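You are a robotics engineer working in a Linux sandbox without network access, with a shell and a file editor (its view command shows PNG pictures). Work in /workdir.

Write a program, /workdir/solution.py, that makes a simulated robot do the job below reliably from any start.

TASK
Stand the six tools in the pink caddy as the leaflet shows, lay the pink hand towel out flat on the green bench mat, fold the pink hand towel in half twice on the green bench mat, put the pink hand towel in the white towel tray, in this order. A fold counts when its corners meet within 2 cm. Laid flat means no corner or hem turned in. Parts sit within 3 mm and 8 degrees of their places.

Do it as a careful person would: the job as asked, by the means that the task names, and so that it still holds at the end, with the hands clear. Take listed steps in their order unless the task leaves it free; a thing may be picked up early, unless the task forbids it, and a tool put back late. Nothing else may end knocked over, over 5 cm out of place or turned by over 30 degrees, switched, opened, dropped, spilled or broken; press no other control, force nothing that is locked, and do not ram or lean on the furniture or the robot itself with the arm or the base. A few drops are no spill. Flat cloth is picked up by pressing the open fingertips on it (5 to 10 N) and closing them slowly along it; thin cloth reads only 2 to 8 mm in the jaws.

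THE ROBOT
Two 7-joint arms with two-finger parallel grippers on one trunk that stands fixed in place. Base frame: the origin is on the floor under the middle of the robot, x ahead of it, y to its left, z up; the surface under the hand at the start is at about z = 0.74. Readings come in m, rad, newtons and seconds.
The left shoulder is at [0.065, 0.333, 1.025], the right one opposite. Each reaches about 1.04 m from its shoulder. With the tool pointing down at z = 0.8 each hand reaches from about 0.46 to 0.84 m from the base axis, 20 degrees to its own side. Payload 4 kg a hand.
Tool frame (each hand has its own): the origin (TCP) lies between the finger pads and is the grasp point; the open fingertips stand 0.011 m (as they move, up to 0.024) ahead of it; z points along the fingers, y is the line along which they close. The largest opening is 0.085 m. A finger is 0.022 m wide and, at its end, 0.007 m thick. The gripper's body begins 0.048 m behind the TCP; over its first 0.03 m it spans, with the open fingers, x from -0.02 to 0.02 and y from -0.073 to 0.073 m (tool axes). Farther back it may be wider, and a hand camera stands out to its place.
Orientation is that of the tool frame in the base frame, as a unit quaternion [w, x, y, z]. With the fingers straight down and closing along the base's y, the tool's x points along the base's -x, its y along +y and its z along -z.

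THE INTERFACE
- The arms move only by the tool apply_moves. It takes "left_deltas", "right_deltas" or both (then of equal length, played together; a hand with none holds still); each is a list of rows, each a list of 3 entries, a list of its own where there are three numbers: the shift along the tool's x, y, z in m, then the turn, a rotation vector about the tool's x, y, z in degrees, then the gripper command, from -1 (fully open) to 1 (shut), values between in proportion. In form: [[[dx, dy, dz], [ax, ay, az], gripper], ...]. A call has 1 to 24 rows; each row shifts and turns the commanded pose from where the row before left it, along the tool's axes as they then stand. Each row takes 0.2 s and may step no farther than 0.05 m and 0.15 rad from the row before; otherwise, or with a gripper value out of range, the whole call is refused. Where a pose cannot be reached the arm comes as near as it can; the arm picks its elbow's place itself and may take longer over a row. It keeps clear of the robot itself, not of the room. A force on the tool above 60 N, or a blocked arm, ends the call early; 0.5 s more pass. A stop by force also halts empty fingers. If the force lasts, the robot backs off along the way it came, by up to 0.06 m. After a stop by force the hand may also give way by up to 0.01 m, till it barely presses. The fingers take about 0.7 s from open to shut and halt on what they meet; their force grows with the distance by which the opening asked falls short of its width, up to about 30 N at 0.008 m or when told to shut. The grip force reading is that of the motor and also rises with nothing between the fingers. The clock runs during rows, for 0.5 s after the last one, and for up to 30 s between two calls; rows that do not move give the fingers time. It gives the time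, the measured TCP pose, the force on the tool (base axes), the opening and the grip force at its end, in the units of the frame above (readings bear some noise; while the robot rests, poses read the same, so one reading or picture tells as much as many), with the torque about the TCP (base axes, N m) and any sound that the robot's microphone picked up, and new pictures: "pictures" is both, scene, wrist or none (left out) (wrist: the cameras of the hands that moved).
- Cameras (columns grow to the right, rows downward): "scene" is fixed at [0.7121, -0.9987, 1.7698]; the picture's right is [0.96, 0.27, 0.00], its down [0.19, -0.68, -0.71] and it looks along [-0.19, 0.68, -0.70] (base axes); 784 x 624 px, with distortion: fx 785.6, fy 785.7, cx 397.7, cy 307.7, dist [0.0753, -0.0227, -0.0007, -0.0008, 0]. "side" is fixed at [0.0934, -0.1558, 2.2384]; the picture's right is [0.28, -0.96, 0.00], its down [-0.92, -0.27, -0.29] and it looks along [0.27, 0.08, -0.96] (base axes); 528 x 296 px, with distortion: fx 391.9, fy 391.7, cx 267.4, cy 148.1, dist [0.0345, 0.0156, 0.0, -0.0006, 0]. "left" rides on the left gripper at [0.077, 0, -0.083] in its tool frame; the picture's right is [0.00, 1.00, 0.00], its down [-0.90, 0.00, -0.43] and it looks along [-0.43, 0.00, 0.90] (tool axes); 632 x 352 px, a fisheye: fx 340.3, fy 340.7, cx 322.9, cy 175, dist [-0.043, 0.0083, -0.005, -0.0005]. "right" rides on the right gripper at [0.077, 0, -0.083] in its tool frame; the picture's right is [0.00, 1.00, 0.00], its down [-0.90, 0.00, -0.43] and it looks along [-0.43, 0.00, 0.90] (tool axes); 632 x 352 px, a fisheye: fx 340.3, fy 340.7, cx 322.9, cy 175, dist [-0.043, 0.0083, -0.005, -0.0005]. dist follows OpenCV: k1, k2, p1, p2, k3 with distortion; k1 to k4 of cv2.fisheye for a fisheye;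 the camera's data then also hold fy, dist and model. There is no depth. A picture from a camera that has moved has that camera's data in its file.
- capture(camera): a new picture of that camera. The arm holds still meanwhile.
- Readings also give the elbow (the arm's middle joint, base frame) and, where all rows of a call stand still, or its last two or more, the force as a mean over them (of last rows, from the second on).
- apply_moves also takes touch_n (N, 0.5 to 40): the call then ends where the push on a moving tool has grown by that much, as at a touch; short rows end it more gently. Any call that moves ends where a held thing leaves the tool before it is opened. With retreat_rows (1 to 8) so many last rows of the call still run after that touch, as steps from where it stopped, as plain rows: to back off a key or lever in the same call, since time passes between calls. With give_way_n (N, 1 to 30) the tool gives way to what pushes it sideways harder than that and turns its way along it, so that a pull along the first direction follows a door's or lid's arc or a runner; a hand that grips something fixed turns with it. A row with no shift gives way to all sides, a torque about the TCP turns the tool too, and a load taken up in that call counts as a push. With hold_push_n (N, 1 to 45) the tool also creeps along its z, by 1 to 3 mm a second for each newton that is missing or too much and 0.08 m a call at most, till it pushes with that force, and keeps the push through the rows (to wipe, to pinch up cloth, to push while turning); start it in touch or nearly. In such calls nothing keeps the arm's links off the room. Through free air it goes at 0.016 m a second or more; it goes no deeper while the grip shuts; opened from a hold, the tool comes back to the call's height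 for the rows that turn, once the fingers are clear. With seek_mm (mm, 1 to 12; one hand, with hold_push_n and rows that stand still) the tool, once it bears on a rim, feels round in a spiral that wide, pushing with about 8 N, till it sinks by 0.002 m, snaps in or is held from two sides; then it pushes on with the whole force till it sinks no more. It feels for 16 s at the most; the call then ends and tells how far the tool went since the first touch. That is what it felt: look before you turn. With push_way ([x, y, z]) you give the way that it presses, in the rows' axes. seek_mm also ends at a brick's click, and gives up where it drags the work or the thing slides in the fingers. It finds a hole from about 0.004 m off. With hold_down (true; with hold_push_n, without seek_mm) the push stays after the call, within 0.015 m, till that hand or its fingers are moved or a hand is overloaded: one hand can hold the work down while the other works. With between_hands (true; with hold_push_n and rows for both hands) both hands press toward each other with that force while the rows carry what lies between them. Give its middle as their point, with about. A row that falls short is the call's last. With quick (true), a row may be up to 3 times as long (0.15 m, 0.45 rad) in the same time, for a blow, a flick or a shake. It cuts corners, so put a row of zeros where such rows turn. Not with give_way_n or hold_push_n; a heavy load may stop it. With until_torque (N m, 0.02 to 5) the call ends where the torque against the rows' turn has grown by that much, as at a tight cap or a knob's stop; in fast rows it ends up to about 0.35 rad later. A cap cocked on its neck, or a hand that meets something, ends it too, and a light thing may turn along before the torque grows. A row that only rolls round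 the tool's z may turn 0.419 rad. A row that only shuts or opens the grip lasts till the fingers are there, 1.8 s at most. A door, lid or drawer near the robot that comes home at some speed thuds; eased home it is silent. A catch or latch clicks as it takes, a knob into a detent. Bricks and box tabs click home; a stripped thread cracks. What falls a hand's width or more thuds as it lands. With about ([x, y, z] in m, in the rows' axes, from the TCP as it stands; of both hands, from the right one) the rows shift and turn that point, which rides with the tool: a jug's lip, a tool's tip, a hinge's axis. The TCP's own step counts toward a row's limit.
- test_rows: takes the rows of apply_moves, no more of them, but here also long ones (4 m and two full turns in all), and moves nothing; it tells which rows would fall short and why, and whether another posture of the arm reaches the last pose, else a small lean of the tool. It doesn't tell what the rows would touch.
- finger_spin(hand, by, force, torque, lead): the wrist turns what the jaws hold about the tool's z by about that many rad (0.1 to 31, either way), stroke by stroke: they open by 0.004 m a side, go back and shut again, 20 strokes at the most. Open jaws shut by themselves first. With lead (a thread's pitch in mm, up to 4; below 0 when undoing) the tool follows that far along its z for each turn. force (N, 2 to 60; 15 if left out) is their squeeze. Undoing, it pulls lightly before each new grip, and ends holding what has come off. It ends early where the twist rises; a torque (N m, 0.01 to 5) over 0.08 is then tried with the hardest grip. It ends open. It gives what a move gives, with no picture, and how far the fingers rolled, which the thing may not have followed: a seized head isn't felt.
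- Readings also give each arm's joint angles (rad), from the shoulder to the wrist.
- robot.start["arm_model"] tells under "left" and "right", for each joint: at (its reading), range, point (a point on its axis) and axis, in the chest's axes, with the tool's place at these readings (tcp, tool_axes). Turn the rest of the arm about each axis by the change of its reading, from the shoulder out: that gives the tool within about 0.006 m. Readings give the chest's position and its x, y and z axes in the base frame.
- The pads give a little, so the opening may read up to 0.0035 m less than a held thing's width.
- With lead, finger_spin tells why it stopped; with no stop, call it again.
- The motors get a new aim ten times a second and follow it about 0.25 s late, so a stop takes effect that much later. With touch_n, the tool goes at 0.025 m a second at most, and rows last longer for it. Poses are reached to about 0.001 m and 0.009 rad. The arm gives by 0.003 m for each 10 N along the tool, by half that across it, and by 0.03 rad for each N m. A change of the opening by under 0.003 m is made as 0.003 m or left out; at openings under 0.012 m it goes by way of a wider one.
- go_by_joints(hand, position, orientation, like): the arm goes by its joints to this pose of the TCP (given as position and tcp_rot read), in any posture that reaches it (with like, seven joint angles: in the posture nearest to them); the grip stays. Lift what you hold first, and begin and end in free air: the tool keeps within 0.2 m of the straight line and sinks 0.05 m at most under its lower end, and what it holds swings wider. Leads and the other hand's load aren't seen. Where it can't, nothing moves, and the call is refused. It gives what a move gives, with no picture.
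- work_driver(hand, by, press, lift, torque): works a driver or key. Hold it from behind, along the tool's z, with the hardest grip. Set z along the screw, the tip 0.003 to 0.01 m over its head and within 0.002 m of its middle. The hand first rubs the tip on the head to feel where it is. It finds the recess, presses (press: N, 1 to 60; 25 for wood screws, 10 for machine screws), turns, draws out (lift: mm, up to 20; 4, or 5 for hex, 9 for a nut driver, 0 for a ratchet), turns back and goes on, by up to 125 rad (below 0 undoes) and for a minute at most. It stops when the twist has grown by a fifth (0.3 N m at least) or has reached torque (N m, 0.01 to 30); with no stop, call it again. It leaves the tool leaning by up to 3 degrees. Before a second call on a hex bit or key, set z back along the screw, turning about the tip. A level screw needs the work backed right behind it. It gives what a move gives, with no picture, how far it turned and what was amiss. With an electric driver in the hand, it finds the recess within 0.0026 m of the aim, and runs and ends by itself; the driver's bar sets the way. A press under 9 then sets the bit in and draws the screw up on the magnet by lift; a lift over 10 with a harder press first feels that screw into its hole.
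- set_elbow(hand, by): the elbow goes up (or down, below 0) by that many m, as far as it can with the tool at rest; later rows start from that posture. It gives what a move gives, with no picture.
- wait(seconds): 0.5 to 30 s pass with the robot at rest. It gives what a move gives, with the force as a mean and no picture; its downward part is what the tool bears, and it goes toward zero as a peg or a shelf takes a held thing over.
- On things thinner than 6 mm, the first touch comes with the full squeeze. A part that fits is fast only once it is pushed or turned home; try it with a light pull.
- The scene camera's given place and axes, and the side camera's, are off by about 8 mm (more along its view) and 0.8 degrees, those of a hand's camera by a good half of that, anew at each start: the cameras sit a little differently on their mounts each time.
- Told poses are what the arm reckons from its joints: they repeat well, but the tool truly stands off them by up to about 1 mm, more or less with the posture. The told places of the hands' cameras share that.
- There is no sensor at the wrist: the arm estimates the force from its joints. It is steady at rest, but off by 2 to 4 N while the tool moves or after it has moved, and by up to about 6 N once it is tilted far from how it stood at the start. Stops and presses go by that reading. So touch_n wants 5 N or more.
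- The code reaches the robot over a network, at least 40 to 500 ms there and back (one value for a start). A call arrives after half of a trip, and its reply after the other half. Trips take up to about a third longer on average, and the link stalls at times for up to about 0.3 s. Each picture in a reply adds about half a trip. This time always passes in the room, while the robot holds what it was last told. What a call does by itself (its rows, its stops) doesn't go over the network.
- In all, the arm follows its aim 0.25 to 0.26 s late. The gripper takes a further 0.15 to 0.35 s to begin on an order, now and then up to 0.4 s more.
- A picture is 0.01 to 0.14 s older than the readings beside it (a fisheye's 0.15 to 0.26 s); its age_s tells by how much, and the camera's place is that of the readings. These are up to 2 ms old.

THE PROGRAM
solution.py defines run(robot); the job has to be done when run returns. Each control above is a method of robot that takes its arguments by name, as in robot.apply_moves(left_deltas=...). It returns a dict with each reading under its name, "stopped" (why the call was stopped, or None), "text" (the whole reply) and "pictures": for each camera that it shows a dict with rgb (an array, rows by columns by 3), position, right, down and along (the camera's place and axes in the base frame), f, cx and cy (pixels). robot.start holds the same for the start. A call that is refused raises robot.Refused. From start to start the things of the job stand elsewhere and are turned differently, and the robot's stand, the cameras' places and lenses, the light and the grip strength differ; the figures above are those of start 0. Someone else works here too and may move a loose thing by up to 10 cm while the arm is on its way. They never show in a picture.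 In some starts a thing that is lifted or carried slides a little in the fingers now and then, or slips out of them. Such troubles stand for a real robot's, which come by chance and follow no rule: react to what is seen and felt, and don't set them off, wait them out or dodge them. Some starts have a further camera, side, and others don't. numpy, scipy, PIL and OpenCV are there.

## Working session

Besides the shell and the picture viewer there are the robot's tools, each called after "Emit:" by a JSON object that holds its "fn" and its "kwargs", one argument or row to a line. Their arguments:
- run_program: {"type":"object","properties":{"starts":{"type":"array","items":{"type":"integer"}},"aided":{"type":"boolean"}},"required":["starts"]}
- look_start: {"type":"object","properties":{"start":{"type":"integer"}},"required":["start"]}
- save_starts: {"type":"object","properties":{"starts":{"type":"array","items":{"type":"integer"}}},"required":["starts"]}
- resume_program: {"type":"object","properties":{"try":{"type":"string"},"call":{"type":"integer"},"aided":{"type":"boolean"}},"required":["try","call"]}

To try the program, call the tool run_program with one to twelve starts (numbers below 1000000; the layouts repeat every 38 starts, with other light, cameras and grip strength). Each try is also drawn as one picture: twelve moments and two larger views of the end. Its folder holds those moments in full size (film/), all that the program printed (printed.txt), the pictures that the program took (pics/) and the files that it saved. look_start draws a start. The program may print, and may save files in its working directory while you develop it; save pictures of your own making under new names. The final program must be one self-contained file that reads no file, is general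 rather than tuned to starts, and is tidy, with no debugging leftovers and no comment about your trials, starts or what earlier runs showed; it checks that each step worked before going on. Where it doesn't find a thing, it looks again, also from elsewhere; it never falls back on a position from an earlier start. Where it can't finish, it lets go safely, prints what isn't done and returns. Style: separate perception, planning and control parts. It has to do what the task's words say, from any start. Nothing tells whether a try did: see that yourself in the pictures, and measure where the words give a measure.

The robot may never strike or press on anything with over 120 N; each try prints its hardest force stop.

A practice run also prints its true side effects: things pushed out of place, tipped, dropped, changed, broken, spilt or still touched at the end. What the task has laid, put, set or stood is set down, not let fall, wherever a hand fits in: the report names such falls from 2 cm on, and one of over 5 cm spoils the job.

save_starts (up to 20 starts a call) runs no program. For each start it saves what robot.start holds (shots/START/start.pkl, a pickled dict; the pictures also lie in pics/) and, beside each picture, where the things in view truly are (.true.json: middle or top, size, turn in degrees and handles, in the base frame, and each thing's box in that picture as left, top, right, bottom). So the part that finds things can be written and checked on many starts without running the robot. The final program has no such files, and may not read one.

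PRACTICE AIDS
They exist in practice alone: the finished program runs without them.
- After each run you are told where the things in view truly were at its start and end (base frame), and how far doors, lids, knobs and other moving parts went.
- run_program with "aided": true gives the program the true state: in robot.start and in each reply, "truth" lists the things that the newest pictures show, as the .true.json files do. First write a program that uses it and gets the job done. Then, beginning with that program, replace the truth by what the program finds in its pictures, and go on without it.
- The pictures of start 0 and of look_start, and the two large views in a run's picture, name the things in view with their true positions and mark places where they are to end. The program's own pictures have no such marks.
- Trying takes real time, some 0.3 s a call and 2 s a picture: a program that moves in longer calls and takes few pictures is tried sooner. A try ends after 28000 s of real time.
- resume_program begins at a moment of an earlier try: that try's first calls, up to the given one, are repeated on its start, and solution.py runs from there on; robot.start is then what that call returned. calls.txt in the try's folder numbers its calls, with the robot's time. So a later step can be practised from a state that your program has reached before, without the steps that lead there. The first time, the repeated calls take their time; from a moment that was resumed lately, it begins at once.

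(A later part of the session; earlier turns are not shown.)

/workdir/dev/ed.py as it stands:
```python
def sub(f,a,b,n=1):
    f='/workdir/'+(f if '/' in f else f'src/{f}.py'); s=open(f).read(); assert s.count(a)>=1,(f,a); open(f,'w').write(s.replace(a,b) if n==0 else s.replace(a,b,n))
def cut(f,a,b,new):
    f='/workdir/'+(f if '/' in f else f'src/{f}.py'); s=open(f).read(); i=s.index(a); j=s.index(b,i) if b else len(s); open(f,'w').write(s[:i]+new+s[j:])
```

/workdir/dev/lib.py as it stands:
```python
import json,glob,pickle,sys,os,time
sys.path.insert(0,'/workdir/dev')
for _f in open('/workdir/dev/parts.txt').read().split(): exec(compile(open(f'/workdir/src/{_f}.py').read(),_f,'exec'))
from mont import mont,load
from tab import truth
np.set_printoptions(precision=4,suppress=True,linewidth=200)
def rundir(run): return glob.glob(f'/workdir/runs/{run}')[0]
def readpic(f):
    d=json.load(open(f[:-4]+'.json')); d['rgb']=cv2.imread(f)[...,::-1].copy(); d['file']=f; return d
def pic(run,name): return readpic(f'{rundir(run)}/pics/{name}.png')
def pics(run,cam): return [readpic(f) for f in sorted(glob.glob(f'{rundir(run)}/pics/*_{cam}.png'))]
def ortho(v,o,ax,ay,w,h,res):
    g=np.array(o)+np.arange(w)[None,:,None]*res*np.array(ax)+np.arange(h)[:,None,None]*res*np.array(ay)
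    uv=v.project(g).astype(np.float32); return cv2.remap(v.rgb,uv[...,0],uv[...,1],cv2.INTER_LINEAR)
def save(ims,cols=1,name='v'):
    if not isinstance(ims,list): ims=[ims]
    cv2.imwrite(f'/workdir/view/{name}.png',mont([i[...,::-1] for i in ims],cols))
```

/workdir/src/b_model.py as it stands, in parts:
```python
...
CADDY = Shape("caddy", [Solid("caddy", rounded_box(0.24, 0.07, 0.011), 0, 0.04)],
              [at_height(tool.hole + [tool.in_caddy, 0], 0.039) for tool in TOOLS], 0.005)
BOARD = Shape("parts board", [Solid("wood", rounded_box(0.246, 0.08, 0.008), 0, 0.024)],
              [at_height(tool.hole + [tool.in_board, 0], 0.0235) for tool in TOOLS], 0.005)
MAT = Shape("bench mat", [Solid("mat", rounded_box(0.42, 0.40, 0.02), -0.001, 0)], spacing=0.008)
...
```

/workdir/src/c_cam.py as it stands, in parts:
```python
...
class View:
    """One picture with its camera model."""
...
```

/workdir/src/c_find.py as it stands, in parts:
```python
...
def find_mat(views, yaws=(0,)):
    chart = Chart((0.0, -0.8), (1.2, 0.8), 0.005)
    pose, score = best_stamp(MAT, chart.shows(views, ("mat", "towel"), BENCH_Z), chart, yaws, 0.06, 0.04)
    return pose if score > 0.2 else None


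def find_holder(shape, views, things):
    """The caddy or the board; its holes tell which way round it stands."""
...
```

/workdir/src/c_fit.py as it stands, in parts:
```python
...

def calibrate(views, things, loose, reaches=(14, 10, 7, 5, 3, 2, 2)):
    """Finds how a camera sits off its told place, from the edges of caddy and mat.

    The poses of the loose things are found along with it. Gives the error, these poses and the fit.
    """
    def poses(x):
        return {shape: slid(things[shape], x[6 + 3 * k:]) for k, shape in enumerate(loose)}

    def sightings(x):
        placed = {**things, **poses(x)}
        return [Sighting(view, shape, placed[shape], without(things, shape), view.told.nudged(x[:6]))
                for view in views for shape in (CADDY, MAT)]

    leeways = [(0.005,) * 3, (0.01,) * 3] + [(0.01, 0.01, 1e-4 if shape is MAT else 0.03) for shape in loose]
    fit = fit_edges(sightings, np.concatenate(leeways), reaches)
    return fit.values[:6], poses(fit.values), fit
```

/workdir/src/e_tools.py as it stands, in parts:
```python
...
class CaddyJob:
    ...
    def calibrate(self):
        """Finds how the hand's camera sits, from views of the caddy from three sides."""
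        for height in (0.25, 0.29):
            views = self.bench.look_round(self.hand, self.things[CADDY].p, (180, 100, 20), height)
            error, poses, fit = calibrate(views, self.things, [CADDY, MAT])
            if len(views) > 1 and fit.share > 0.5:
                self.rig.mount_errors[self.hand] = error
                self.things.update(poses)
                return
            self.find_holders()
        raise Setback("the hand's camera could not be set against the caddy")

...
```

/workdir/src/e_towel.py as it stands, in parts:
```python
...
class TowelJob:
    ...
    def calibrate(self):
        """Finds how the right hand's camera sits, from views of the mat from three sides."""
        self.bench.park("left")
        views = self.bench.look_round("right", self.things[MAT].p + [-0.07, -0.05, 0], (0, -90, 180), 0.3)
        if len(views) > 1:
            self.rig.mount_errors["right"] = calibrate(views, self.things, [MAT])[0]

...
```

View /workdir/view/a.png

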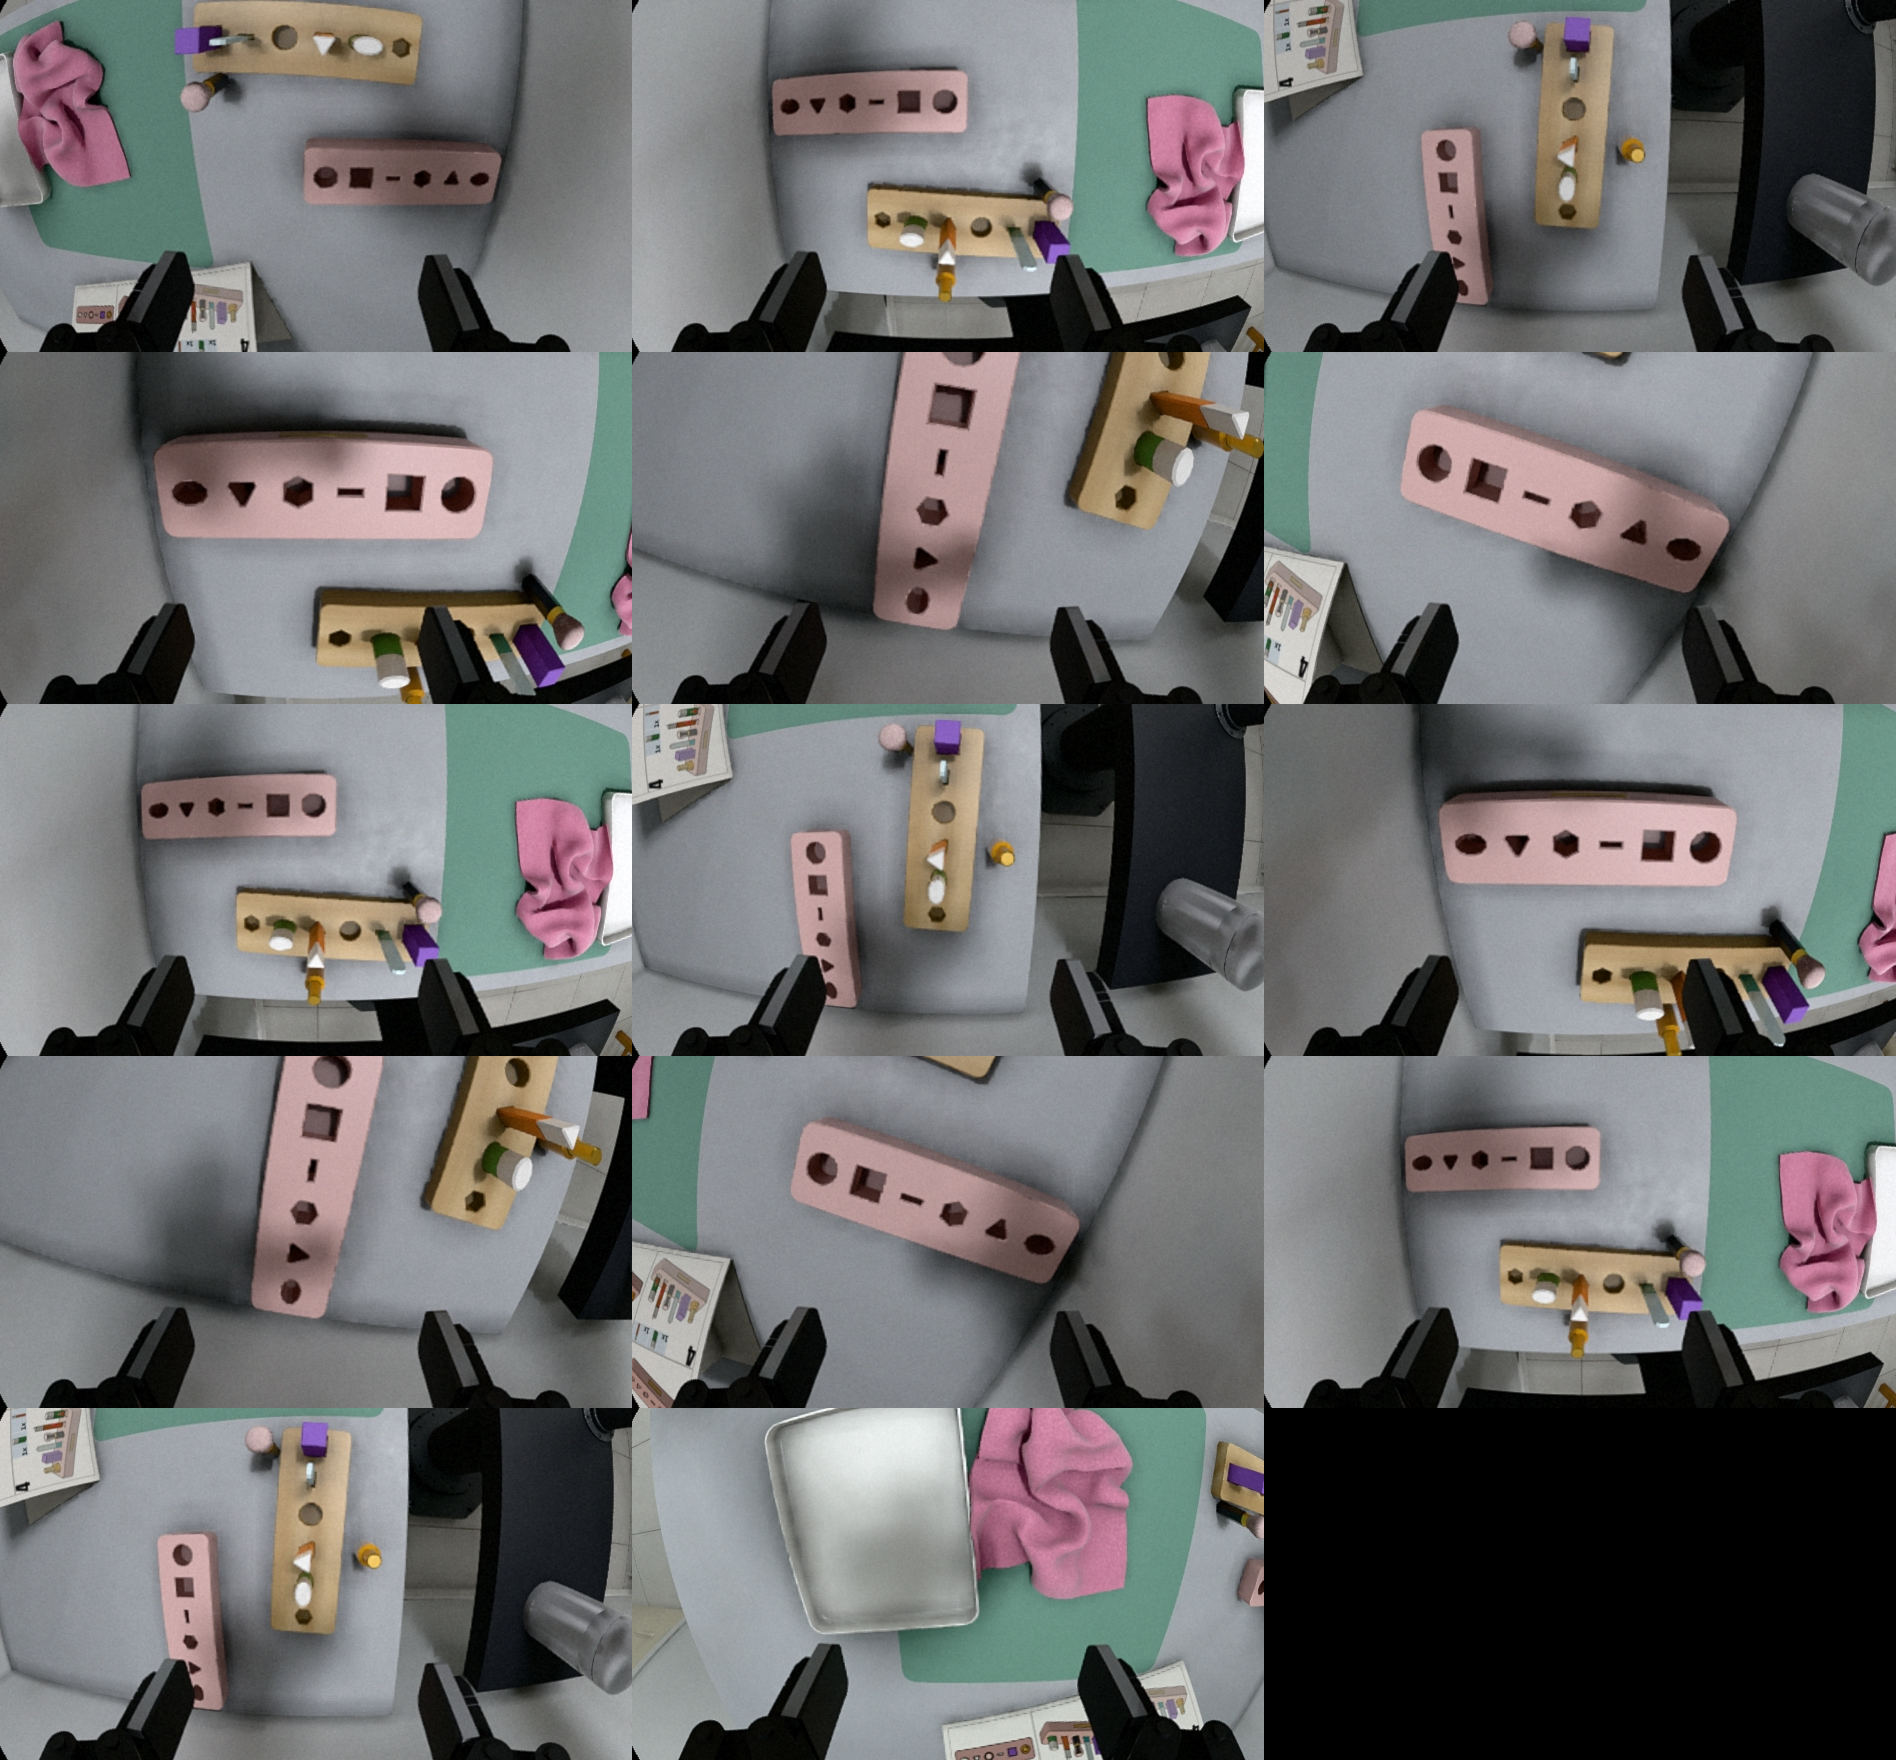

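```bash
cd /workdir; cat > dev/t62.py <<'E'
exec(open('/workdir/dev/L.py').read())
run=sys.argv[1]
cams=[c for c in ('scene','side','left','right') if glob.glob(rundir(run)+f'/pics/000_{c}.png')]
vs={c:View(pic(run,'000_'+c)) for c in cams}
mat=find_mat(list(vs.values()),(0,30,45,60))
g=vs['left'].grey
P=pics(run,'left')
V=[View(p,None,g) for p in P]
for v in V:
    v.usable[250:,:200]=0; v.usable[250:,415:]=0
things={MAT:mat}
for sh in (CADDY,BOARD): things[sh]=find_holder(sh,[V[2]],{MAT:mat})
for idx in ((3,4,5),(8,9,10)):
  for reaches in ((14, 10, 7, 5, 3, 2, 2),(28,20,14, 10, 7, 5, 3, 2, 2),(36,28,20,14, 10, 7, 5, 3, 2, 2)):
    t=time.time(); e,po,fit=calibrate([V[i] for i in idx],things,[CADDY,MAT],reaches); print(reaches[0],e*1e3,po[CADDY].p,po[MAT].p,fit.share,fit.expected,time.time()-t)
E
timeout 200 python3 dev/t62.py 075_start88754; grep -h " calibrate" runs/*/log.txt | awk '{print}' | cut -c1-150 | sort -u | head -70
```

```text
14 [ 7.3578 -3.9619  0.4743 12.6295  0.5006 -0.3804] [0.5724 0.3429 0.74  ] [ 0.5363 -0.085   0.74  ] 0.8576744186046512 1075 0.16229629516601562
28 [ 7.0364 -4.7355  0.489   9.4642  2.1463 -4.4766] [0.5724 0.3429 0.74  ] [ 0.5382 -0.1229  0.74  ] 0.9180633147113594 1074 0.22792887687683105
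36 [ 7.017  -4.7371  0.4838  9.4781  2.231  -4.5778] [0.5724 0.3429 0.74  ] [ 0.5382 -0.1229  0.74  ] 0.9189944134078212 1074 0.2898581027984619
14 [ 8.0255 -3.462   0.3962 12.9971 -1.3573 -2.2956] [0.5724 0.343  0.74  ] [ 0.5373 -0.085   0.74  ] 0.8815551537070524 1106 0.17118024826049805
28 [ 7.2852 -4.3311  0.3479  9.8366  1.4919 -4.7549] [0.5724 0.343  0.74  ] [ 0.5382 -0.1225  0.74  ] 0.9421860885275519 1107 0.24941396713256836
36 [ 7.2846 -4.3151  0.3545  9.9233  1.5034 -4.7423] [0.5724 0.343  0.74  ] [ 0.5382 -0.1225  0.74  ] 0.9439927732610659 1107 0.2944347858428955
  28.7    34 calibrate [  1.2  -4.5   2.4   2.9  -0.   -1.3   4.2  -2.9  -0.8  -2.7 -15.9  -3.6] 987 / 1072
  28.8    38 calibrate [  1.   -3.7   2.4   6.2   0.5  -1.    4.2  -2.7  -1.7  -2.7 -16.   -2.7] 972 / 1069
  28.9    52 calibrate [  1.3  -4.1   2.3   3.5   0.3  -0.9   4.   -2.5  -0.4  -2.8 -15.4  -3.2] 978 / 1073
  29.1    34 calibrate [ 0.4  3.3 -5.   2.4  4.2  2.6 -1.7 -0.8  3.1  0.3 -5.9 -0.7] 1007 / 1084
  29.2    33 calibrate [  2.   -4.    2.7   5.9  -3.5  -2.2   4.1  -3.1  -0.8  -2.4 -16.3  -4.3] 945 / 1073
  29.4    51 calibrate [-0.1 -0.1 -5.6 13.2 -0.7  7.8  5.2 -0.2 -5.2 -3.7 -1.   0. ] 974 / 1080
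  29.5    53 calibrate [-0.1  3.4 -5.   4.1  4.8  2.9 -2.  -1.7 -1.3  0.8 -6.3  0.9] 1004 / 1083
  29.7    35 calibrate [ 1.8  0.5  0.1 11.1 -6.1 -1.1  3.6  0.6 -0.9  5.  -2.8  4. ] 999 / 1106
  29.7    35 calibrate [ 5.   2.4  0.4 -1.5  0.9  4.4 -2.9 -6.3 -4.2 20.7  4.7 -9.5] 952 / 1110
  29.7    37 calibrate [ 0.1  1.3 -5.3  1.4  4.8  1.8 -0.1 -2.7 -2.4 -2.9 -6.6  2.7] 1004 / 1103
  29.7    49 calibrate [ 0.1  1.   2.1 -1.5 -5.3 -4.3 -3.1  2.1  1.6 -5.3 -6.2 -0. ] 1003 / 1099
  29.9    33 calibrate [-0.   1.6 -5.6  3.2  3.6  1.6 -0.1 -1.9  0.7 -2.8 -7.   1.8] 999 / 1103
  29.9    45 calibrate [ 5.4 -3.1 -6.6 -3.3 -2.5  6.6  3.1 -5.2 -3.6  1.8  2.6 -7.5] 1038 / 1112
  29.9    49 calibrate [  3.5   2.  -12.4   5.6   4.6   1.6   4.   -7.3   1.8   2.6  -0.7  -5. ] 1060 / 1159
  29.9    52 calibrate [  1.4  -4.2   2.9   4.2  -2.5  -2.1   4.4  -3.    0.3  -2.  -16.3  -3.3] 947 / 1073
  30.0    37 calibrate [  1.5   2.3 -12.6  -1.    4.    0.3  -0.4  -5.1  12.3  16.5   2.9  -0. ] 1015 / 1095
  30.0    51 calibrate [-5.1  1.4  2.4  6.5  0.2  3.   0.2  4.2 -1.5  9.4 -6.6 -0. ] 1013 / 1093
  30.1    43 calibrate [ -2.6   4.5  -0.3  -6.   -5.1   0.8  -7.5   3.7  -3.7   4.6 -13.1   1.2] 934 / 1086
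  30.1    43 calibrate [ 0.7  3.6 -9.3 -1.  -0.4  0.1 -3.5 -0.1  1.6  2.2 -2.  -4.7] 1001 / 1102
  30.1    51 calibrate [ 1.3  3.1 -8.7 -3.4 -2.9 -1.1 -2.9  0.7  1.7  3.3 -2.  -4.6] 975 / 1103
  30.2    31 calibrate [-3.7  2.6 -6.6 -8.9 -6.5 -3.2 -5.   5.6 14.1 -6.7  0.  -4.7] 895 / 1100
  30.2    34 calibrate [ 1.9 -4.6  4.7 -7.3 -3.3 -0.8  0.5 -2.   0.9  4.1  2.8 -0.9] 934 / 1088
  30.2    49 calibrate [ 0.9  3.7 -9.2 -1.3 -0.6 -0.  -3.   1.   2.7  2.6 -1.8 -3.9] 996 / 1102
  30.3    32 calibrate [ 4.7  3.5  0.6  3.6  1.7  4.  -3.1 -6.2 -4.7 20.2  5.  -9.8] 968 / 1109
  30.3    44 calibrate [ 0.6  3.  -8.8 -3.4  0.2 -3.8 -2.6  0.9  8.5  4.5 -1.9 -0. ] 987 / 1102
  30.3    48 calibrate [ -0.9   6.6   0.1   4.2 -10.4  -4.   -6.4   4.8   0.9  -1.7  -1.5   5.2] 924 / 1097
  30.4    40 calibrate [ 2.3  0.4  1.1  7.9  3.9 -4.1  1.7 -3.5  5.2 -5.8 -2.2 -0. ] 1001 / 1076
  30.4    49 calibrate [  0.4   1.7 -10.7  -2.8   5.1   0.9  -1.3  -3.    9.8  -0.5  -1.3  -0. ] 895 / 1094
  30.4    49 calibrate [  4.3   4.4   5.5   1.8   0.8  -7.2  -6.3  -3.8   3.1   1.5 -12.2  -0. ] 964 / 1083
  30.5    33 calibrate [  1.2   1.4 -10.5   9.7  -3.    1.    3.3   1.5   1.    4.4  -1.9   3.7] 1012 / 1106
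  30.5    39 calibrate [ 3.9 -0.3  2.8 -5.3  7.3 -1.7 -3.  -8.8  0.9  2.6 -6.4  0. ] 984 / 1112
  30.5    43 calibrate [ 4.4  2.8  0.2  0.5  4.5 -3.7 -3.1 -6.4  5.  23.2  3.9 -0. ] 966 / 1108
  30.5    44 calibrate [  2.8   1.8 -12.4   4.4   7.6  -1.6   3.   -5.5   9.9   3.8  -0.9  -0. ] 1066 / 1170
  30.5    51 calibrate [ 1.8  4.7 -0.   4.   0.6  4.8 -4.4 -2.9 -4.7 -2.2  4.9  0. ] 1029 / 1109
  30.6    38 calibrate [-0.9  0.7  4.   7.3  1.4 -1.3  0.  -0.7  3.3 -4.6  2.7 -8.6] 968 / 1091
  30.6    39 calibrate [ 1.3  3.2 -8.8 -2.5 -4.3 -1.5 -3.2  0.2  3.3  3.1 -2.  -5.3] 986 / 1106
  30.6    40 calibrate [  5.4   1.6  11.5   2.3   7.9  -4.7  -3.7 -16.   12.4   4.8  -7.4  -0. ] 909 / 1069
  30.6    43 calibrate [ 2.9 -1.7 -2.7  3.3 -1.6 -4.9  3.4 -2.2  5.3  1.4 -8.   3.1] 996 / 1105
  30.6    44 calibrate [  3.8   1.4 -11.4  -2.9   9.   -0.8   1.1  -8.4  14.1  16.6   5.   -0. ] 1020 / 1147
  30.6    49 calibrate [ 2.  -3.9  4.4 -4.1 -3.2  0.3  0.2 -2.2 -0.4  3.4  2.9  0. ] 940 / 1087
  30.6    50 calibrate [  6.3   0.8  11.8  -0.5   4.    0.2  -4.1 -13.4   4.3   2.4  -6.8  -6.2] 970 / 1068
  30.6    50 calibrate [ 2.1  2.9  3.1  6.9  5.  -6.5 -2.2 -4.1 10.  -4.  -7.9 -0. ] 977 / 1067
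  30.6    51 calibrate [-0.5  1.3  0.2  0.9  3.8  0.8 -1.1 -2.4 -0.1 -1.4 -7.7 -0. ] 983 / 1074
  30.7    33 calibrate [ 4.   2.8 -1.4  3.2 -1.8  0.9 -2.5 -4.5 -1.9  6.2 -6.5  6.5] 1046 / 1125
  30.7    51 calibrate [ 3.7  2.6 -1.6  2.5 -0.3  1.4 -2.4 -4.3 -0.7  6.1 -6.3  6. ] 1053 / 1127
  30.7    54 calibrate [ 1.8 -4.2  4.2 -5.3 -2.1 -0.3  0.2 -2.3  0.4  3.3  2.8  0.9] 925 / 1086
  30.8    36 calibrate [  1.2  -2.9  -5.8  -4.1  -0.6  -2.8  12.9  -2.4  16.8   1.5 -11.8   2.4] 1012 / 1075
  30.8    50 calibrate [  1.7   7.1  -1.9  -3.2  -0.2   6.1  -0.1  -4.3  -2.    0.3 -23.7  -0. ] 1000 / 1100
  30.8    53 calibrate [-4.4  3.5 -6.6 -5.4 -4.9 -2.2 -4.6  6.1 13.9 -7.2  0.  -5.2] 901 / 1100
  30.8    55 calibrate [ 3.9  2.7 -1.6  2.2 -0.7  1.2 -2.5 -4.6 -0.8  6.3 -6.2  6.3] 1051 / 1128
  30.9    35 calibrate [ 2.1 -0.2 -0.7 -2.2  8.1  2.  -2.3 -5.3  0.9 -1.4 -1.1 -1.5] 1008 / 1092
  30.9    43 calibrate [-1.2  0.9  4.   8.1  4.1 -8.1 -0.1 -0.6  9.7 -1.8  2.7 -0. ] 992 / 1094
  30.9    51 calibrate [  3.4   1.2   5.   -4.   -0.4   2.4  -4.4  -4.1  -3.8   9.6 -13.   -1.7] 963 / 1081
  31.0    35 calibrate [-2.   4.9 -0.5 -1.6 -5.5 -1.4 -6.4  3.6 -1.7 -2.1 -2.   5.5] 962 / 1098
  31.0    43 calibrate [-1.6  4.8 -0.2 -2.4 -8.   2.9 -6.4  4.1 -5.3 -3.2 -1.6  0. ] 965 / 1092
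  31.0    46 calibrate [-0.6  0.6  2.5 -2.1  0.2 -0.  -3.6  0.5  0.1  2.8 -1.5 -0. ] 955 / 1074
  31.1    32 calibrate [ 0.9 -2.6 -1.7  3.8 -1.6 -0.7  4.3 -0.3  1.3  2.  -0.6 -4.8] 965 / 1100
  31.1    43 calibrate [-1.5 -4.8 -6.5 -1.6 -1.7  0.1  4.8  1.8  2.1  0.   0.   0. ] 937 / 1093
  31.1    49 calibrate [ 3.4 -1.5 -5.  -2.8  4.7 -8.5 -0.4 -4.2  9.3 -0.6 -3.5 -0. ] 1002 / 1081
  31.1    49 calibrate [ 4.4  2.2 -5.2 -1.3  2.3  0.1 -2.7 -7.   5.1  3.2 -5.5 -0. ] 923 / 1087
  31.1    53 calibrate [ -2.9   5.1  -0.8  -4.   -4.2   1.3  -7.6   4.   -2.7   4.3 -13.3   0.4] 942 / 1089
  31.1    54 calibrate [ 4.6  2.9  0.5  1.7  2.4  4.3 -3.  -6.7 -3.5 20.4  4.2 -8.6] 983 / 1108
  31.1    56 calibrate [ 1.2 -3.1 -1.6  1.9 -2.9 -1.1  4.6 -0.2  2.   2.1 -0.5 -6.4] 956 / 1098
  31.2    33 calibrate [ 3.6  2.6 -3.8  3.9 -1.4 -1.7 -1.  -3.3  1.2  2.  -0.3 -4.7] 1016 / 1108
  31.2    35 calibrate [ 1.1  3.3 -9.  -2.2 -2.9 -1.4 -2.8  0.7  1.8  3.3 -2.  -4.2] 981 / 1105
  31.2    50 calibrate [  3.7   4.3   6.9  -6.2   0.8   0.9 -10.1  -3.4   4.  -16.6  -0.    0. ] 899 / 1097
  31.2    55 calibrate [  0.6  -0.8   4.5   5.8  -5.7   9.8   1.4  -1.3 -13.3  -1.    5.9  -1.8] 1014 / 1097
  31.3    40 calibrate [-2.   1.1 -3.4  4.2  3.5  1.5  0.9 -1.2 -2.6 -2.6  0.7  0. ] 1067 / 1133
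  31.3    41 calibrate [-1.9  4.9 -0.4 -2.5 -6.5 -2.4 -6.5  4.1 -1.  -1.2 -2.2  6.9] 959 / 1098
  31.3    46 calibrate [  3.9   4.9  -6.2  -1.8   7.1   3.2  -3.6  -6.1   2.5   5.  -13.1  -0. ] 1009 / 1082
```

```bash
cd /workdir; sed -i 's/find_holder(sh,\[V\[2\]\]/find_holder(sh,[V[int(sys.argv[2])]]/' dev/t62.py; for k in 1 0 5; do timeout 200 python3 dev/t62.py 075_start88754 $k 2>&1 | tail -6; done; grep -n "MAT" src/*.py | grep -v "^src/b_model" | cut -c1-170
```

```text
14 [ 0.0401 -0.03    2.8402  8.6332  3.4579  3.2392] [0.5669 0.3494 0.74  ] [ 0.5416 -0.085   0.74  ] 0.3540315106580167 1079 0.30740809440612793
28 [ 7.0475 -4.7405  0.4931  9.4579  2.146  -4.5385] [0.5724 0.3429 0.74  ] [ 0.5382 -0.1229  0.74  ] 0.9199255121042831 1074 0.42394304275512695
36 [ 7.0446 -4.7387  0.4877  9.4755  2.1544 -4.5476] [0.5724 0.3429 0.74  ] [ 0.5382 -0.1229  0.74  ] 0.9162011173184358 1074 0.5574531555175781
14 [ 1.799  -0.9283  1.9329 10.0625  2.8421  0.4311] [0.5686 0.3477 0.74  ] [ 0.5404 -0.085   0.74  ] 0.3757904245709124 1107 0.34483814239501953
28 [ 7.2919 -4.2986  0.3343  9.9536  1.4943 -4.7966] [0.5724 0.343  0.74  ] [ 0.5383 -0.1225  0.74  ] 0.9439927732610659 1107 0.47516489028930664
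36 [ 7.2988 -4.3309  0.3368  9.8484  1.474  -4.7719] [0.5724 0.343  0.74  ] [ 0.5383 -0.1225  0.74  ] 0.941282746160795 1107 0.467240571975708
14 [-2.1867  1.0426  3.2799 10.5542 -5.4136  2.3936] [0.5817 0.3348 0.74  ] [ 0.5458 -0.085   0.74  ] 0.4269449715370019 1054 0.2674100399017334
28 [ 7.0426 -4.7333  0.4868  9.4783  2.1454 -4.486 ] [0.5724 0.3429 0.74  ] [ 0.5382 -0.1229  0.74  ] 0.9207828518173345 1073 0.4171626567840576
36 [ 7.048  -4.7377  0.4906  9.471   2.1117 -4.4558] [0.5724 0.3429 0.74  ] [ 0.5382 -0.1229  0.74  ] 0.9226467847157502 1073 0.30191898345947266
14 [-0.6944  0.5984  2.5597  8.8783 -5.3657  0.6587] [0.5809 0.3357 0.74  ] [ 0.5457 -0.085   0.74  ] 0.43646408839779005 1086 0.15183496475219727
28 [ 7.2841 -4.3329  0.3464  9.8367  1.5072 -4.721 ] [0.5724 0.343  0.74  ] [ 0.5382 -0.1225  0.74  ] 0.9447463768115942 1104 0.22389984130859375
36 [ 7.2936 -4.3099  0.3468  9.9261  1.4857 -4.7528] [0.5724 0.343  0.74  ] [ 0.5382 -0.1225  0.74  ] 0.9447463768115942 1104 0.26644062995910645
  File "c_fit", line 172, in calibrate
  File "c_fit", line 123, in fit_edges
  File "c_fit", line 55, in measure_edges
  File "c_fit", line 34, in expected_edges
  File "c_fit", line 21, in in_sight
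AttributeError: 'NoneType' object has no attribute 'to_local'
src/c_find.py:56:    pose, score = best_stamp(MAT, chart.shows(views, ("mat", "towel"), BENCH_Z), chart, yaws, 0.06, 0.04)
src/c_find.py:62:    chart = bench_chart(things[MAT], 0.004)
src/c_find.py:115:    xy = bench_chart(things[MAT], 0.003).xy.reshape(-1, 2)
src/c_fit.py:146:    return {shape: pose for shape, pose in things.items() if shape not in shapes and shape is not MAT}
src/c_fit.py:169:                for view in views for shape in (CADDY, MAT)]
src/c_fit.py:171:    leeways = [(0.005,) * 3, (0.01,) * 3] + [(0.01, 0.01, 1e-4 if shape is MAT else 0.03) for shape in loose]
src/d_cloth.py:321:        points = things[MAT].p[:2] + shifts[:, None] + (rim @ rot("z", turn).T)[:, :2]
src/d_cloth.py:323:        overhang = off_footprint(MAT, things[MAT], points).max(axis=1)
src/d_cloth.py:327:            best, most = (things[MAT].p[:2] + shifts[merit.argmax()], turn), merit.max()
src/d_plan.py:32:        self.arm, self.mat, self.things = arm, things[MAT], without(things)
src/d_plan.py:238:    chart = Chart(things[MAT].p[:2] + [-0.13, -0.1], things[MAT].p[:2] + [0.12, 0.5], 0.01)
src/d_plan.py:260:    for spot in free_spots({**around.things, MAT: around.mat}, 6) if grips else ():
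src/e_rig.py:162:            pose = Pose(self.things[MAT].p + [x, side * y, 0.3], hand_axes(180, 10))
src/e_rig.py:191:        self.things[MAT] = mat
src/e_tools.py:20:        return [(self.things[MAT].p + [x, y, 0], yaw) for x, y, yaw in places]
src/e_tools.py:28:                pose = find_holder(shape, [view], without(self.things, *TOOLS) | {MAT: self.things[MAT]})
src/e_tools.py:44:            error, poses, fit = calibrate(views, self.things, [CADDY, MAT])
src/e_towel.py:25:            target = self.things[MAT].p[:2] if self.place is None else self.place[0]
src/e_towel.py:33:            outline = towel_outline([view], self.things[MAT], self.top)
src/e_towel.py:39:        outline = towel_outline(views, self.things[MAT], self.top) if views else None
src/e_towel.py:47:        mat = self.things[MAT]
src/e_towel.py:199:        views = self.bench.look_round("right", self.things[MAT].p + [-0.07, -0.05, 0], (0, -90, 180), 0.3)
src/e_towel.py:201:            self.rig.mount_errors["right"] = calibrate(views, self.things, [MAT])[0]
src/e_towel.py:204:        return (sheet.is_flat(wavy) and off_footprint(MAT, self.things[MAT], sheet.outline).max() < 0.012
src/e_towel.py:323:        self.things[MAT] = find_mat([self.view]) or self.things[MAT]
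src/f_run.py:15:    for hand in HANDS if MAT in bench.things else ():
```

```bash
cd /workdir; python3 - <<'E'
exec(open('/workdir/dev/ed.py').read())
sub('c_fit','reaches=(14, 10, 7, 5, 3, 2, 2)','reaches=(32, 26, 20, 14, 10, 7, 5, 3, 2, 2)')
sub('e_tools','len(views) > 1 and fit.share > 0.5','len(views) > 1 and fit.share > 0.6')
E
timeout 200 python3 dev/t61.py 075_start853953; cat src/e_towel.py
```

```text
scene [159.669  161.1442 159.1745]
side [202.1735 205.7119 205.1109]
left [236.322  254.2438 258.2976]
right [206.6405 203.4196 198.0223]
[ 0.635 -0.025  0.74 ] 0.0
000_left.png [235.6497 253.5205 257.5627] [236.322  254.2438 258.2976]
    caddy None
    parts board (array([0.5227, 0.3012, 0.74  ]), -87.2)
005_left.png [233.7335 251.459  255.4684] [237.7128 254.7546 257.1903]
    caddy None
    parts board (array([0.5274, 0.304 , 0.74  ]), -87.5)
008_left.png [215.8493 232.2185 235.9211] [216.15   233.3637 238.8173]
    caddy None
    parts board (array([0.5255, 0.3   , 0.74  ]), -87.6)
011_left.png [228.281  245.593  249.5088] [205.2133 224.071  236.3473]
    caddy None
    parts board (array([0.5294, 0.3029, 0.74  ]), -87.4)
014_left.png [208.0582 223.8366 227.4055] [206.8895 225.0562 236.2426]
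    caddy None
    parts board (array([0.5263, 0.303 , 0.74  ]), -87.4)
017_left.png [210.6932 226.6714 230.2855] [207.9892 224.3861 231.644 ]
    caddy None
    parts board None
020_left.png [232.347  249.9674 253.9529] [259.5568 260.2219 260.2219]
    caddy None
    parts board (array([0.5253, 0.3016, 0.74  ]), -85.9)


# ---------------------------------------------------------------- the towel


class TowelJob:
    """Spreads the towel, folds it twice and puts it in the tray."""

    def __init__(self, bench):
        self.bench, self.rig, self.things = bench, bench.rig, bench.things
        self.view, self.place, self.ways, self.second_way = None, None, [], None
        self.steps_done, self.beginnings = 0, 0

    def arounds(self):
        return {hand: Surroundings(self.rig.arms[hand], self.things) for hand in HANDS}

    @property
    def top(self):
        """The height at which the towel's outline lies."""
        return BENCH_Z + (1, 2, 4)[len(self.ways)] * CLOTH

    def look(self, target=None, eye="left"):
        """The towel as it lies, seen from above."""
        if target is None:
            target = self.things[MAT].p[:2] if self.place is None else self.place[0]
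        self.bench.park(other(eye))
        views = []
        for yaw, height in ((180, 0.5), (180, 0.55), (90, 0.5), (270, 0.5)):
            view = self.bench.look_at(eye, target, yaw, height, 8)
            if view is None:
                continue
            views.append(view)
            outline = towel_outline([view], self.things[MAT], self.top)
            if outline is not None:
                if seen_whole(outline, view):
                    self.view = view
                    return Sheet(outline)
                target = (outline.min(axis=0) + outline.max(axis=0)) / 2
        outline = towel_outline(views, self.things[MAT], self.top) if views else None
        if outline is None:
            raise Setback("the towel was not found")
        self.view = views[-1]
        return Sheet(outline)

    def find_tray(self):
        """Finds the tray in the last view, or else by further looks."""
        mat = self.things[MAT]
        targets = [(mat.p + [0, -0.25, 0], yaw) for yaw in (180, 90, 270)]
        self.things[TRAY] = find_tray(self.view, mat) or self.bench.search(
            "left", lambda view: find_tray(view, mat), targets, "tray")

    def holding(self, hands):
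        return [hand for hand in hands if self.rig.width(hand) > 0.0015]

    def pinch(self, poses):
        """Presses the open fingertips on the cloth and closes them along it. False if they were halted."""
        rig = self.rig
        rig.glide({hand: [pose.raised(0.014)] for hand, pose in poses.items()}, step=0.02)
        rig.glide({hand: [pose.raised(-0.002)] for hand, pose in poses.items()}, step=0.004, touch_n=10)
        rig.set_fingers(poses, None, rows=5, rest=0, hold_push_n=8)
        if not rig.set_fingers(poses, 0.0, rows=5, rest=0, hold_push_n=8):
            return False
        for _ in range(2):
            if self.shift(dict.fromkeys(poses, 0.008 * UP), step=0.004, rest=2):
                break
        return True

    def approach(self, poses, opening, height=HOVER):
        """Brings the open hands over these poses; two of them come the last part together, each from its side."""
        bench, arms = self.bench, self.rig.arms
        self.rig.set_fingers(poses, opening, rest=0)
        bench.park(other(min(poses)))
        for hand in sorted(poses):
            bench.travel(hand, (aside if len(poses) == 2 else above)(arms[hand], poses[hand]))
        self.rig.glide({hand: [above(arms[hand], pose), pose.raised(height)] for hand, pose in poses.items()})

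    def take_hold(self, holds):
        """Pinches the towel with each of the hands; one that gets nothing tries again. True if all hold it."""
        rig, opening, empty = self.rig, opening_of(holds), list(holds)
        for attempt in range(2):
            if attempt:
                rig.set_fingers(empty, opening)
            if not self.pinch({hand: holds[hand].pose for hand in empty}):
                break
            empty = [hand for hand in holds if hand not in self.holding(holds)]
            if not empty:
                return True
        rig.glide({hand: [hold.pose.raised(0.008)] for hand, hold in holds.items()}, step=0.01)
        rig.set_fingers(holds, opening, rows=3)
        self.lift_off(holds)
        return False

    def shift(self, shifts, opening=None, **manner):
        goals = {hand: [self.rig.aims[hand].shifted(by)] for hand, by in shifts.items()}
        return self.rig.glide(goals, opening, **manner)

    def follow(self, paths, **manner):
        """Takes the hands along the paths; where cloth slides from the fingers, they go on from there."""
        rig, first = self.rig, min(paths)
        for _ in range(4):
            if rig.glide(paths, **manner) or not rig.has_slipped():
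                return
            passed = np.argmin([rig.pose(first).distance(pose) for pose in paths[first]])
            paths = {hand: path[passed:] for hand, path in paths.items()}

    def strip(self, hand, lay):
        """Pulls a hand out of cloth that clings to it, while the other hand holds the towel down."""
        rig, helper = self.rig, other(hand)
        pose = plan_holding_down(self.arounds()[helper], lay)
        if pose is not None:
            rig.set_fingers([helper], PINCH_OPENING, rest=0)
            self.bench.travel(helper, pose.raised(0.03))
            rig.glide({helper: [pose.raised(-0.004)]}, step=0.004, touch_n=10)
            rig.glide({hand: [rig.arms[hand].within_reach(rig.aims[hand].raised(0.25))]}, step=0.02)
            self.bench.rise(helper)
            self.bench.park(hand)

    def lift_off(self, hands, laid=None):
        """Takes the hands up from the cloth, and sees that none takes along what was laid; two of them then part."""
        rig = self.rig
        rig.glide({hand: [rig.arms[hand].within_reach(rig.aims[hand].raised(HOVER))] for hand in hands}, step=0.02)
        for hand in hands if laid else ():
            if clings_to_fingers(rig.look(hand), rig.pose(hand), rig.width(hand)):
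                return self.strip(hand, laid)
        if len(hands) == 2:
            rig.glide({hand: [place(rig.arms[hand], rig.aims[hand]) for place in (above, aside)] for hand in hands})

    def let_go(self, holds, lay):
        """Wipes the pinched pleat out as the fingers open, or else tips it forward."""
        moves = {hand: lay.leaving(hold.end, hold.pinch.opening) for hand, hold in holds.items()}
        first, second, openings = ({hand: move[k] for hand, move in moves.items()} for k in range(3))
        if lay.wipes:
            self.shift(dict.fromkeys(holds, -0.012 * UP), step=0.004, touch_n=7)
            self.shift(first, max(openings.values()), rows=8, rest=1, hold_push_n=6)
            self.shift(second, step=0.006, hold_push_n=6)
        else:
            self.rig.set_fingers(holds, max(openings.values()), rows=2, rest=2)
            self.shift(first, step=0.008)
            self.shift(second, step=0.008)
            if isinstance(lay, Stowing):
                self.rig.set_fingers(holds, FULL_OPENING, rest=3)
        self.lift_off(holds, lay if lay.wipes else None)

    def carry(self, holds, lay):
        """Pinches the towel, lifts it, draws it taut and lays it. Gives the thickness that each hand held."""
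        rig = self.rig
        self.approach(poses_of(holds), opening_of(holds))
        if not self.take_hold(holds):
            return {}
        widths = {hand: rig.width(hand) for hand in holds}
        points = [hold.pose.to_world(UP * fingertip_reach(0.0)) for hold in holds.values()]
        span = min(np.linalg.norm(points[0] - points[-1]), lay.span)
        self.follow({hand: hold.lifting(lay, span) for hand, hold in holds.items()}, step=0.025, rest=1)
        if lay.span > span + 0.002 and len(self.holding(holds)) == 2:
            if rig.glide({hand: hold.laying(lay, lay.span)[:1] for hand, hold in holds.items()}, step=0.004, touch_n=5):
                span = lay.span
            else:
                tips = [rig.pose(hand).to_world(UP * fingertip_reach(0.0)) for hand in HANDS]
                span = np.linalg.norm(tips[0] - tips[1]) - 0.006
        self.follow({hand: hold.laying(lay, span) for hand, hold in holds.items()}, step=0.025)
        self.let_go(holds, lay)
        return widths

    def corner_offset(self, hand, corner, way, lay, side, height):
        """How far from its expected place the hand's camera shows a corner at the end that faces the way."""
        return corner_offset(self.rig.look(hand), corner, direction(way), side * direction(lay.way + 90),
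                             lay.fold.inset, BENCH_Z + height)

    def turn_over(self, holds, lay):
        """Pinches an edge, carries it over and brushes its hem open; each hand aims by its own camera.

        False if the edge was not where it had been, or could not be gripped.
        """
        rig = self.rig
        self.approach(poses_of(holds), opening_of(holds), 0.105)
        for hand, hold in holds.items():
            side, fold = hold.pinch.side, lay.fold
            corner = hold.pinch.point - fold.hem * direction(lay.way) + side * fold.inset * direction(lay.way + 90)
            offset = self.corner_offset(hand, corner, lay.way + 180, lay, side, fold.thickness)
            if offset is None:
                self.lift_off(holds)
                return False
            hold.pose, lay.starts[side] = hold.pose.shifted(at_height(offset, 0.0)), lay.starts[side] + offset
        if not self.take_hold(holds):
            return False
        self.follow({hand: hold.laying(lay, lay.span)[:5] for hand, hold in holds.items()}, step=0.018, rest=1)
        for hand, hold in holds.items():
            side = hold.pinch.side
            offset = self.corner_offset(hand, lay.goals[side], lay.way, lay, side, lay.fold.layers * CLOTH)
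            if offset is not None:
                lay.goals[side] = lay.goals[side] + offset
        self.follow({hand: hold.laying(lay, lay.span)[5:] for hand, hold in holds.items()}, step=0.018)
        self.let_go(holds, lay)
        return True

    def calibrate(self):
        """Finds how the right hand's camera sits, from views of the mat from three sides."""
        self.bench.park("left")
        views = self.bench.look_round("right", self.things[MAT].p + [-0.07, -0.05, 0], (0, -90, 180), 0.3)
        if len(views) > 1:
            self.rig.mount_errors["right"] = calibrate(views, self.things, [MAT])[0]

    def lies_flat(self, sheet, wavy):
        return (sheet.is_flat(wavy) and off_footprint(MAT, self.things[MAT], sheet.outline).max() < 0.012
                and not has_flap(self.view, sheet, self.top))

    def spread(self, sheet, anew=False):
        """Takes the towel by one edge after the other till it lies flat on the mat; anew, at least once.

        Where it is folded, only its top layer is taken. Where a carry has changed nothing, one hand lifts
        the corner that was the thinner in the grip.
        """
        idle, facing, self.steps_done = 0, heading(sum(map(direction, self.ways))) if self.ways else 0.0, 0
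        for carries in range(14):
            if (carries or not anew) and self.lies_flat(sheet, wavy=carries > 2):
                self.ways, self.steps_done = [], 1
                return sheet
            wish = (self.arounds(), sheet.outline, self.place, facing, 2 ** len(self.ways))
            plan = len(self.ways) < 2 and idle < 1 and plan_spreading(*wish) or plan_drawing_out(*wish)
            if plan is None:
                raise Setback("the towel cannot be gripped where it lies")
            (holds, lay), self.ways = plan, []
            widths = self.carry(holds, lay)
            before, sheet = sheet, self.look()
            unchanged = len(widths) == 2 and abs(sheet.share - before.share) < 0.04
            idle = idle + (0.26 if sheet.share > 0.94 else 1.0) if unchanged else 0
            facing = lay.way + (45 * holds[min(widths, key=widths.get)].pinch.side if idle >= 1 else 180)
        raise Setback("the towel does not lie flat")

    def fold_once(self, sheet):
        """Folds the flat towel; where the hands have no room, it is laid anew first. Gives it as it then lies."""
        for fold in FIRST_FOLDS[:1] + FIRST_FOLDS:
            plans = (plan_folding(self.arounds(), sheet, replace(fold, inset=fold.inset + more)) for more in (0, 0.01))
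            carry, self.second_way = next(filter(None, plans), (None, None))
            if carry and self.turn_over(*carry):
                self.ways = [carry[1].way]
                return self.look()
            sheet = self.spread(self.look(), anew=carry is None)
        raise Setback("the towel's hem could not be turned over")

    def fold_again(self, sheet):
        """Folds the once folded towel. Gives it as it then lies."""
        plans = (plan_second_fold(self.arounds(), sheet, self.ways[0], self.second_way + turn) for turn in (0, 180))
        plan = next(filter(None, plans), None)
        if plan is None:
            raise Setback("the towel cannot be folded a second time where it lies")
        if not self.turn_over(*plan):
            raise Setback("the folded towel's edge could not be gripped")
        self.ways.append(plan[1].way)
        return self.look()

    def corners_meet(self, sheet):
        """Whether the folds are good. A fresh fold is judged strictly, till the towel has been folded anew twice."""
        if not self.ways or not sheet.is_folded(len(self.ways)):
            return False
        strict = self.steps_done == 1 and self.beginnings < 3
        if len(self.ways) == 1:
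            return not strict or sheet.dent < 0.0089
        limit = FOLD_TOLERANCE + (-0.002 if strict else 0.002)
        return corner_spread(self.view, sheet, *self.ways[::-1], self.top) < limit

    def slide(self, hand, path):
        """Presses the open fingertips on the folded towel and moves it along the path."""
        rig = self.rig
        self.approach({hand: path[0]}, FULL_OPENING)
        rig.glide({hand: [path[0].raised(0.022)]}, step=0.02)
        rig.glide({hand: [path[0].raised(-0.004)]}, step=0.004, touch_n=8)
        sunk = path[0].p[2] - rig.aims[hand].p[2]
        self.follow({hand: [pose.raised(-sunk) for pose in path[1:]]}, step=0.012, hold_push_n=6)
        turn = rig.pose(hand).yaw - path[0].yaw
        self.ways = [way + turn for way in self.ways]
        self.lift_off([hand])

    def stow(self, sheet, lined_up):
        """Slides the folded towel before the tray or, once it is lined up, draws it in. Gives it as it then lies."""
        tray = self.things[TRAY]
        plan = plan_stowing(self.arounds(), sheet, self.ways[1], tray) if lined_up else None
        if plan:
            self.carry(*plan)
            return self.look(tray.p[:2], "right" if tray.p[1] < -0.15 else "left")
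        slide = plan_lining_up(self.arounds(), sheet, *self.ways, tray, self.place[0])
        if slide is None:
            raise Setback("the folded towel cannot be brought to the tray")
        self.slide(*slide)
        return self.look((slide[1][-1].p[:2] + tray.p[:2]) / 2)

    def advance(self, sheet, anew):
        """Does the step that the towel's state calls for. Gives the towel as it then lies."""
        if anew or not self.corners_meet(sheet) or has_flap(self.view, sheet, self.top):
            self.beginnings += 1
            if self.beginnings > 4:
                raise GivenUp("the towel's corners do not come together")
            return self.fold_once(self.spread(sheet, anew))
        if len(self.ways) == 1:
            return self.fold_again(sheet)
        lined_up, self.steps_done = self.steps_done == 2, 2
        return self.stow(sheet, lined_up)

    def is_stowed(self, sheet):
        if len(self.ways) < 2:
            return False
        self.find_tray()
        return off_footprint(TRAY, self.things[TRAY], sheet.outline).max() < 0 and self.corners_meet(sheet)

    def put_back(self):
        """Lowers what is still pinched to the bench and lets go of it."""
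        rig = self.rig
        hands = [hand for hand in HANDS if rig.grips(hand)]
        if hands:
            self.shift({hand: (BENCH_Z + 0.035 - rig.pose(hand).p[2]) * UP for hand in hands}, step=0.01, touch_n=8)
            rig.set_fingers(hands, PINCH_OPENING, rows=3)
            self.lift_off(hands)

    def undone(self):
        return ["laying the towel out flat", "folding it twice", "putting it in the tray"][self.steps_done:]

    def run(self):
        """Goes step by step. A step that fails is tried twice more, and then the towel is spread anew."""
        for shape in [shape for shape in self.things if shape.name == "towel"]:
            del self.things[shape]
        self.calibrate()
        sheet, failures = self.look(), 0
        self.things[MAT] = find_mat([self.view]) or self.things[MAT]
        self.find_tray()
        self.place = plan_spread_place(self.things)
        for _ in range(24):
            try:
                sheet, failures = self.advance(sheet or self.look(), failures > 2), 0
                if self.is_stowed(sheet):
                    self.steps_done = 3
                    return
            except GivenUp:
                raise
            except Setback:
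                sheet, failures = None, failures + 1
                self.put_back()
        raise Setback("the towel did not get into the tray")
```

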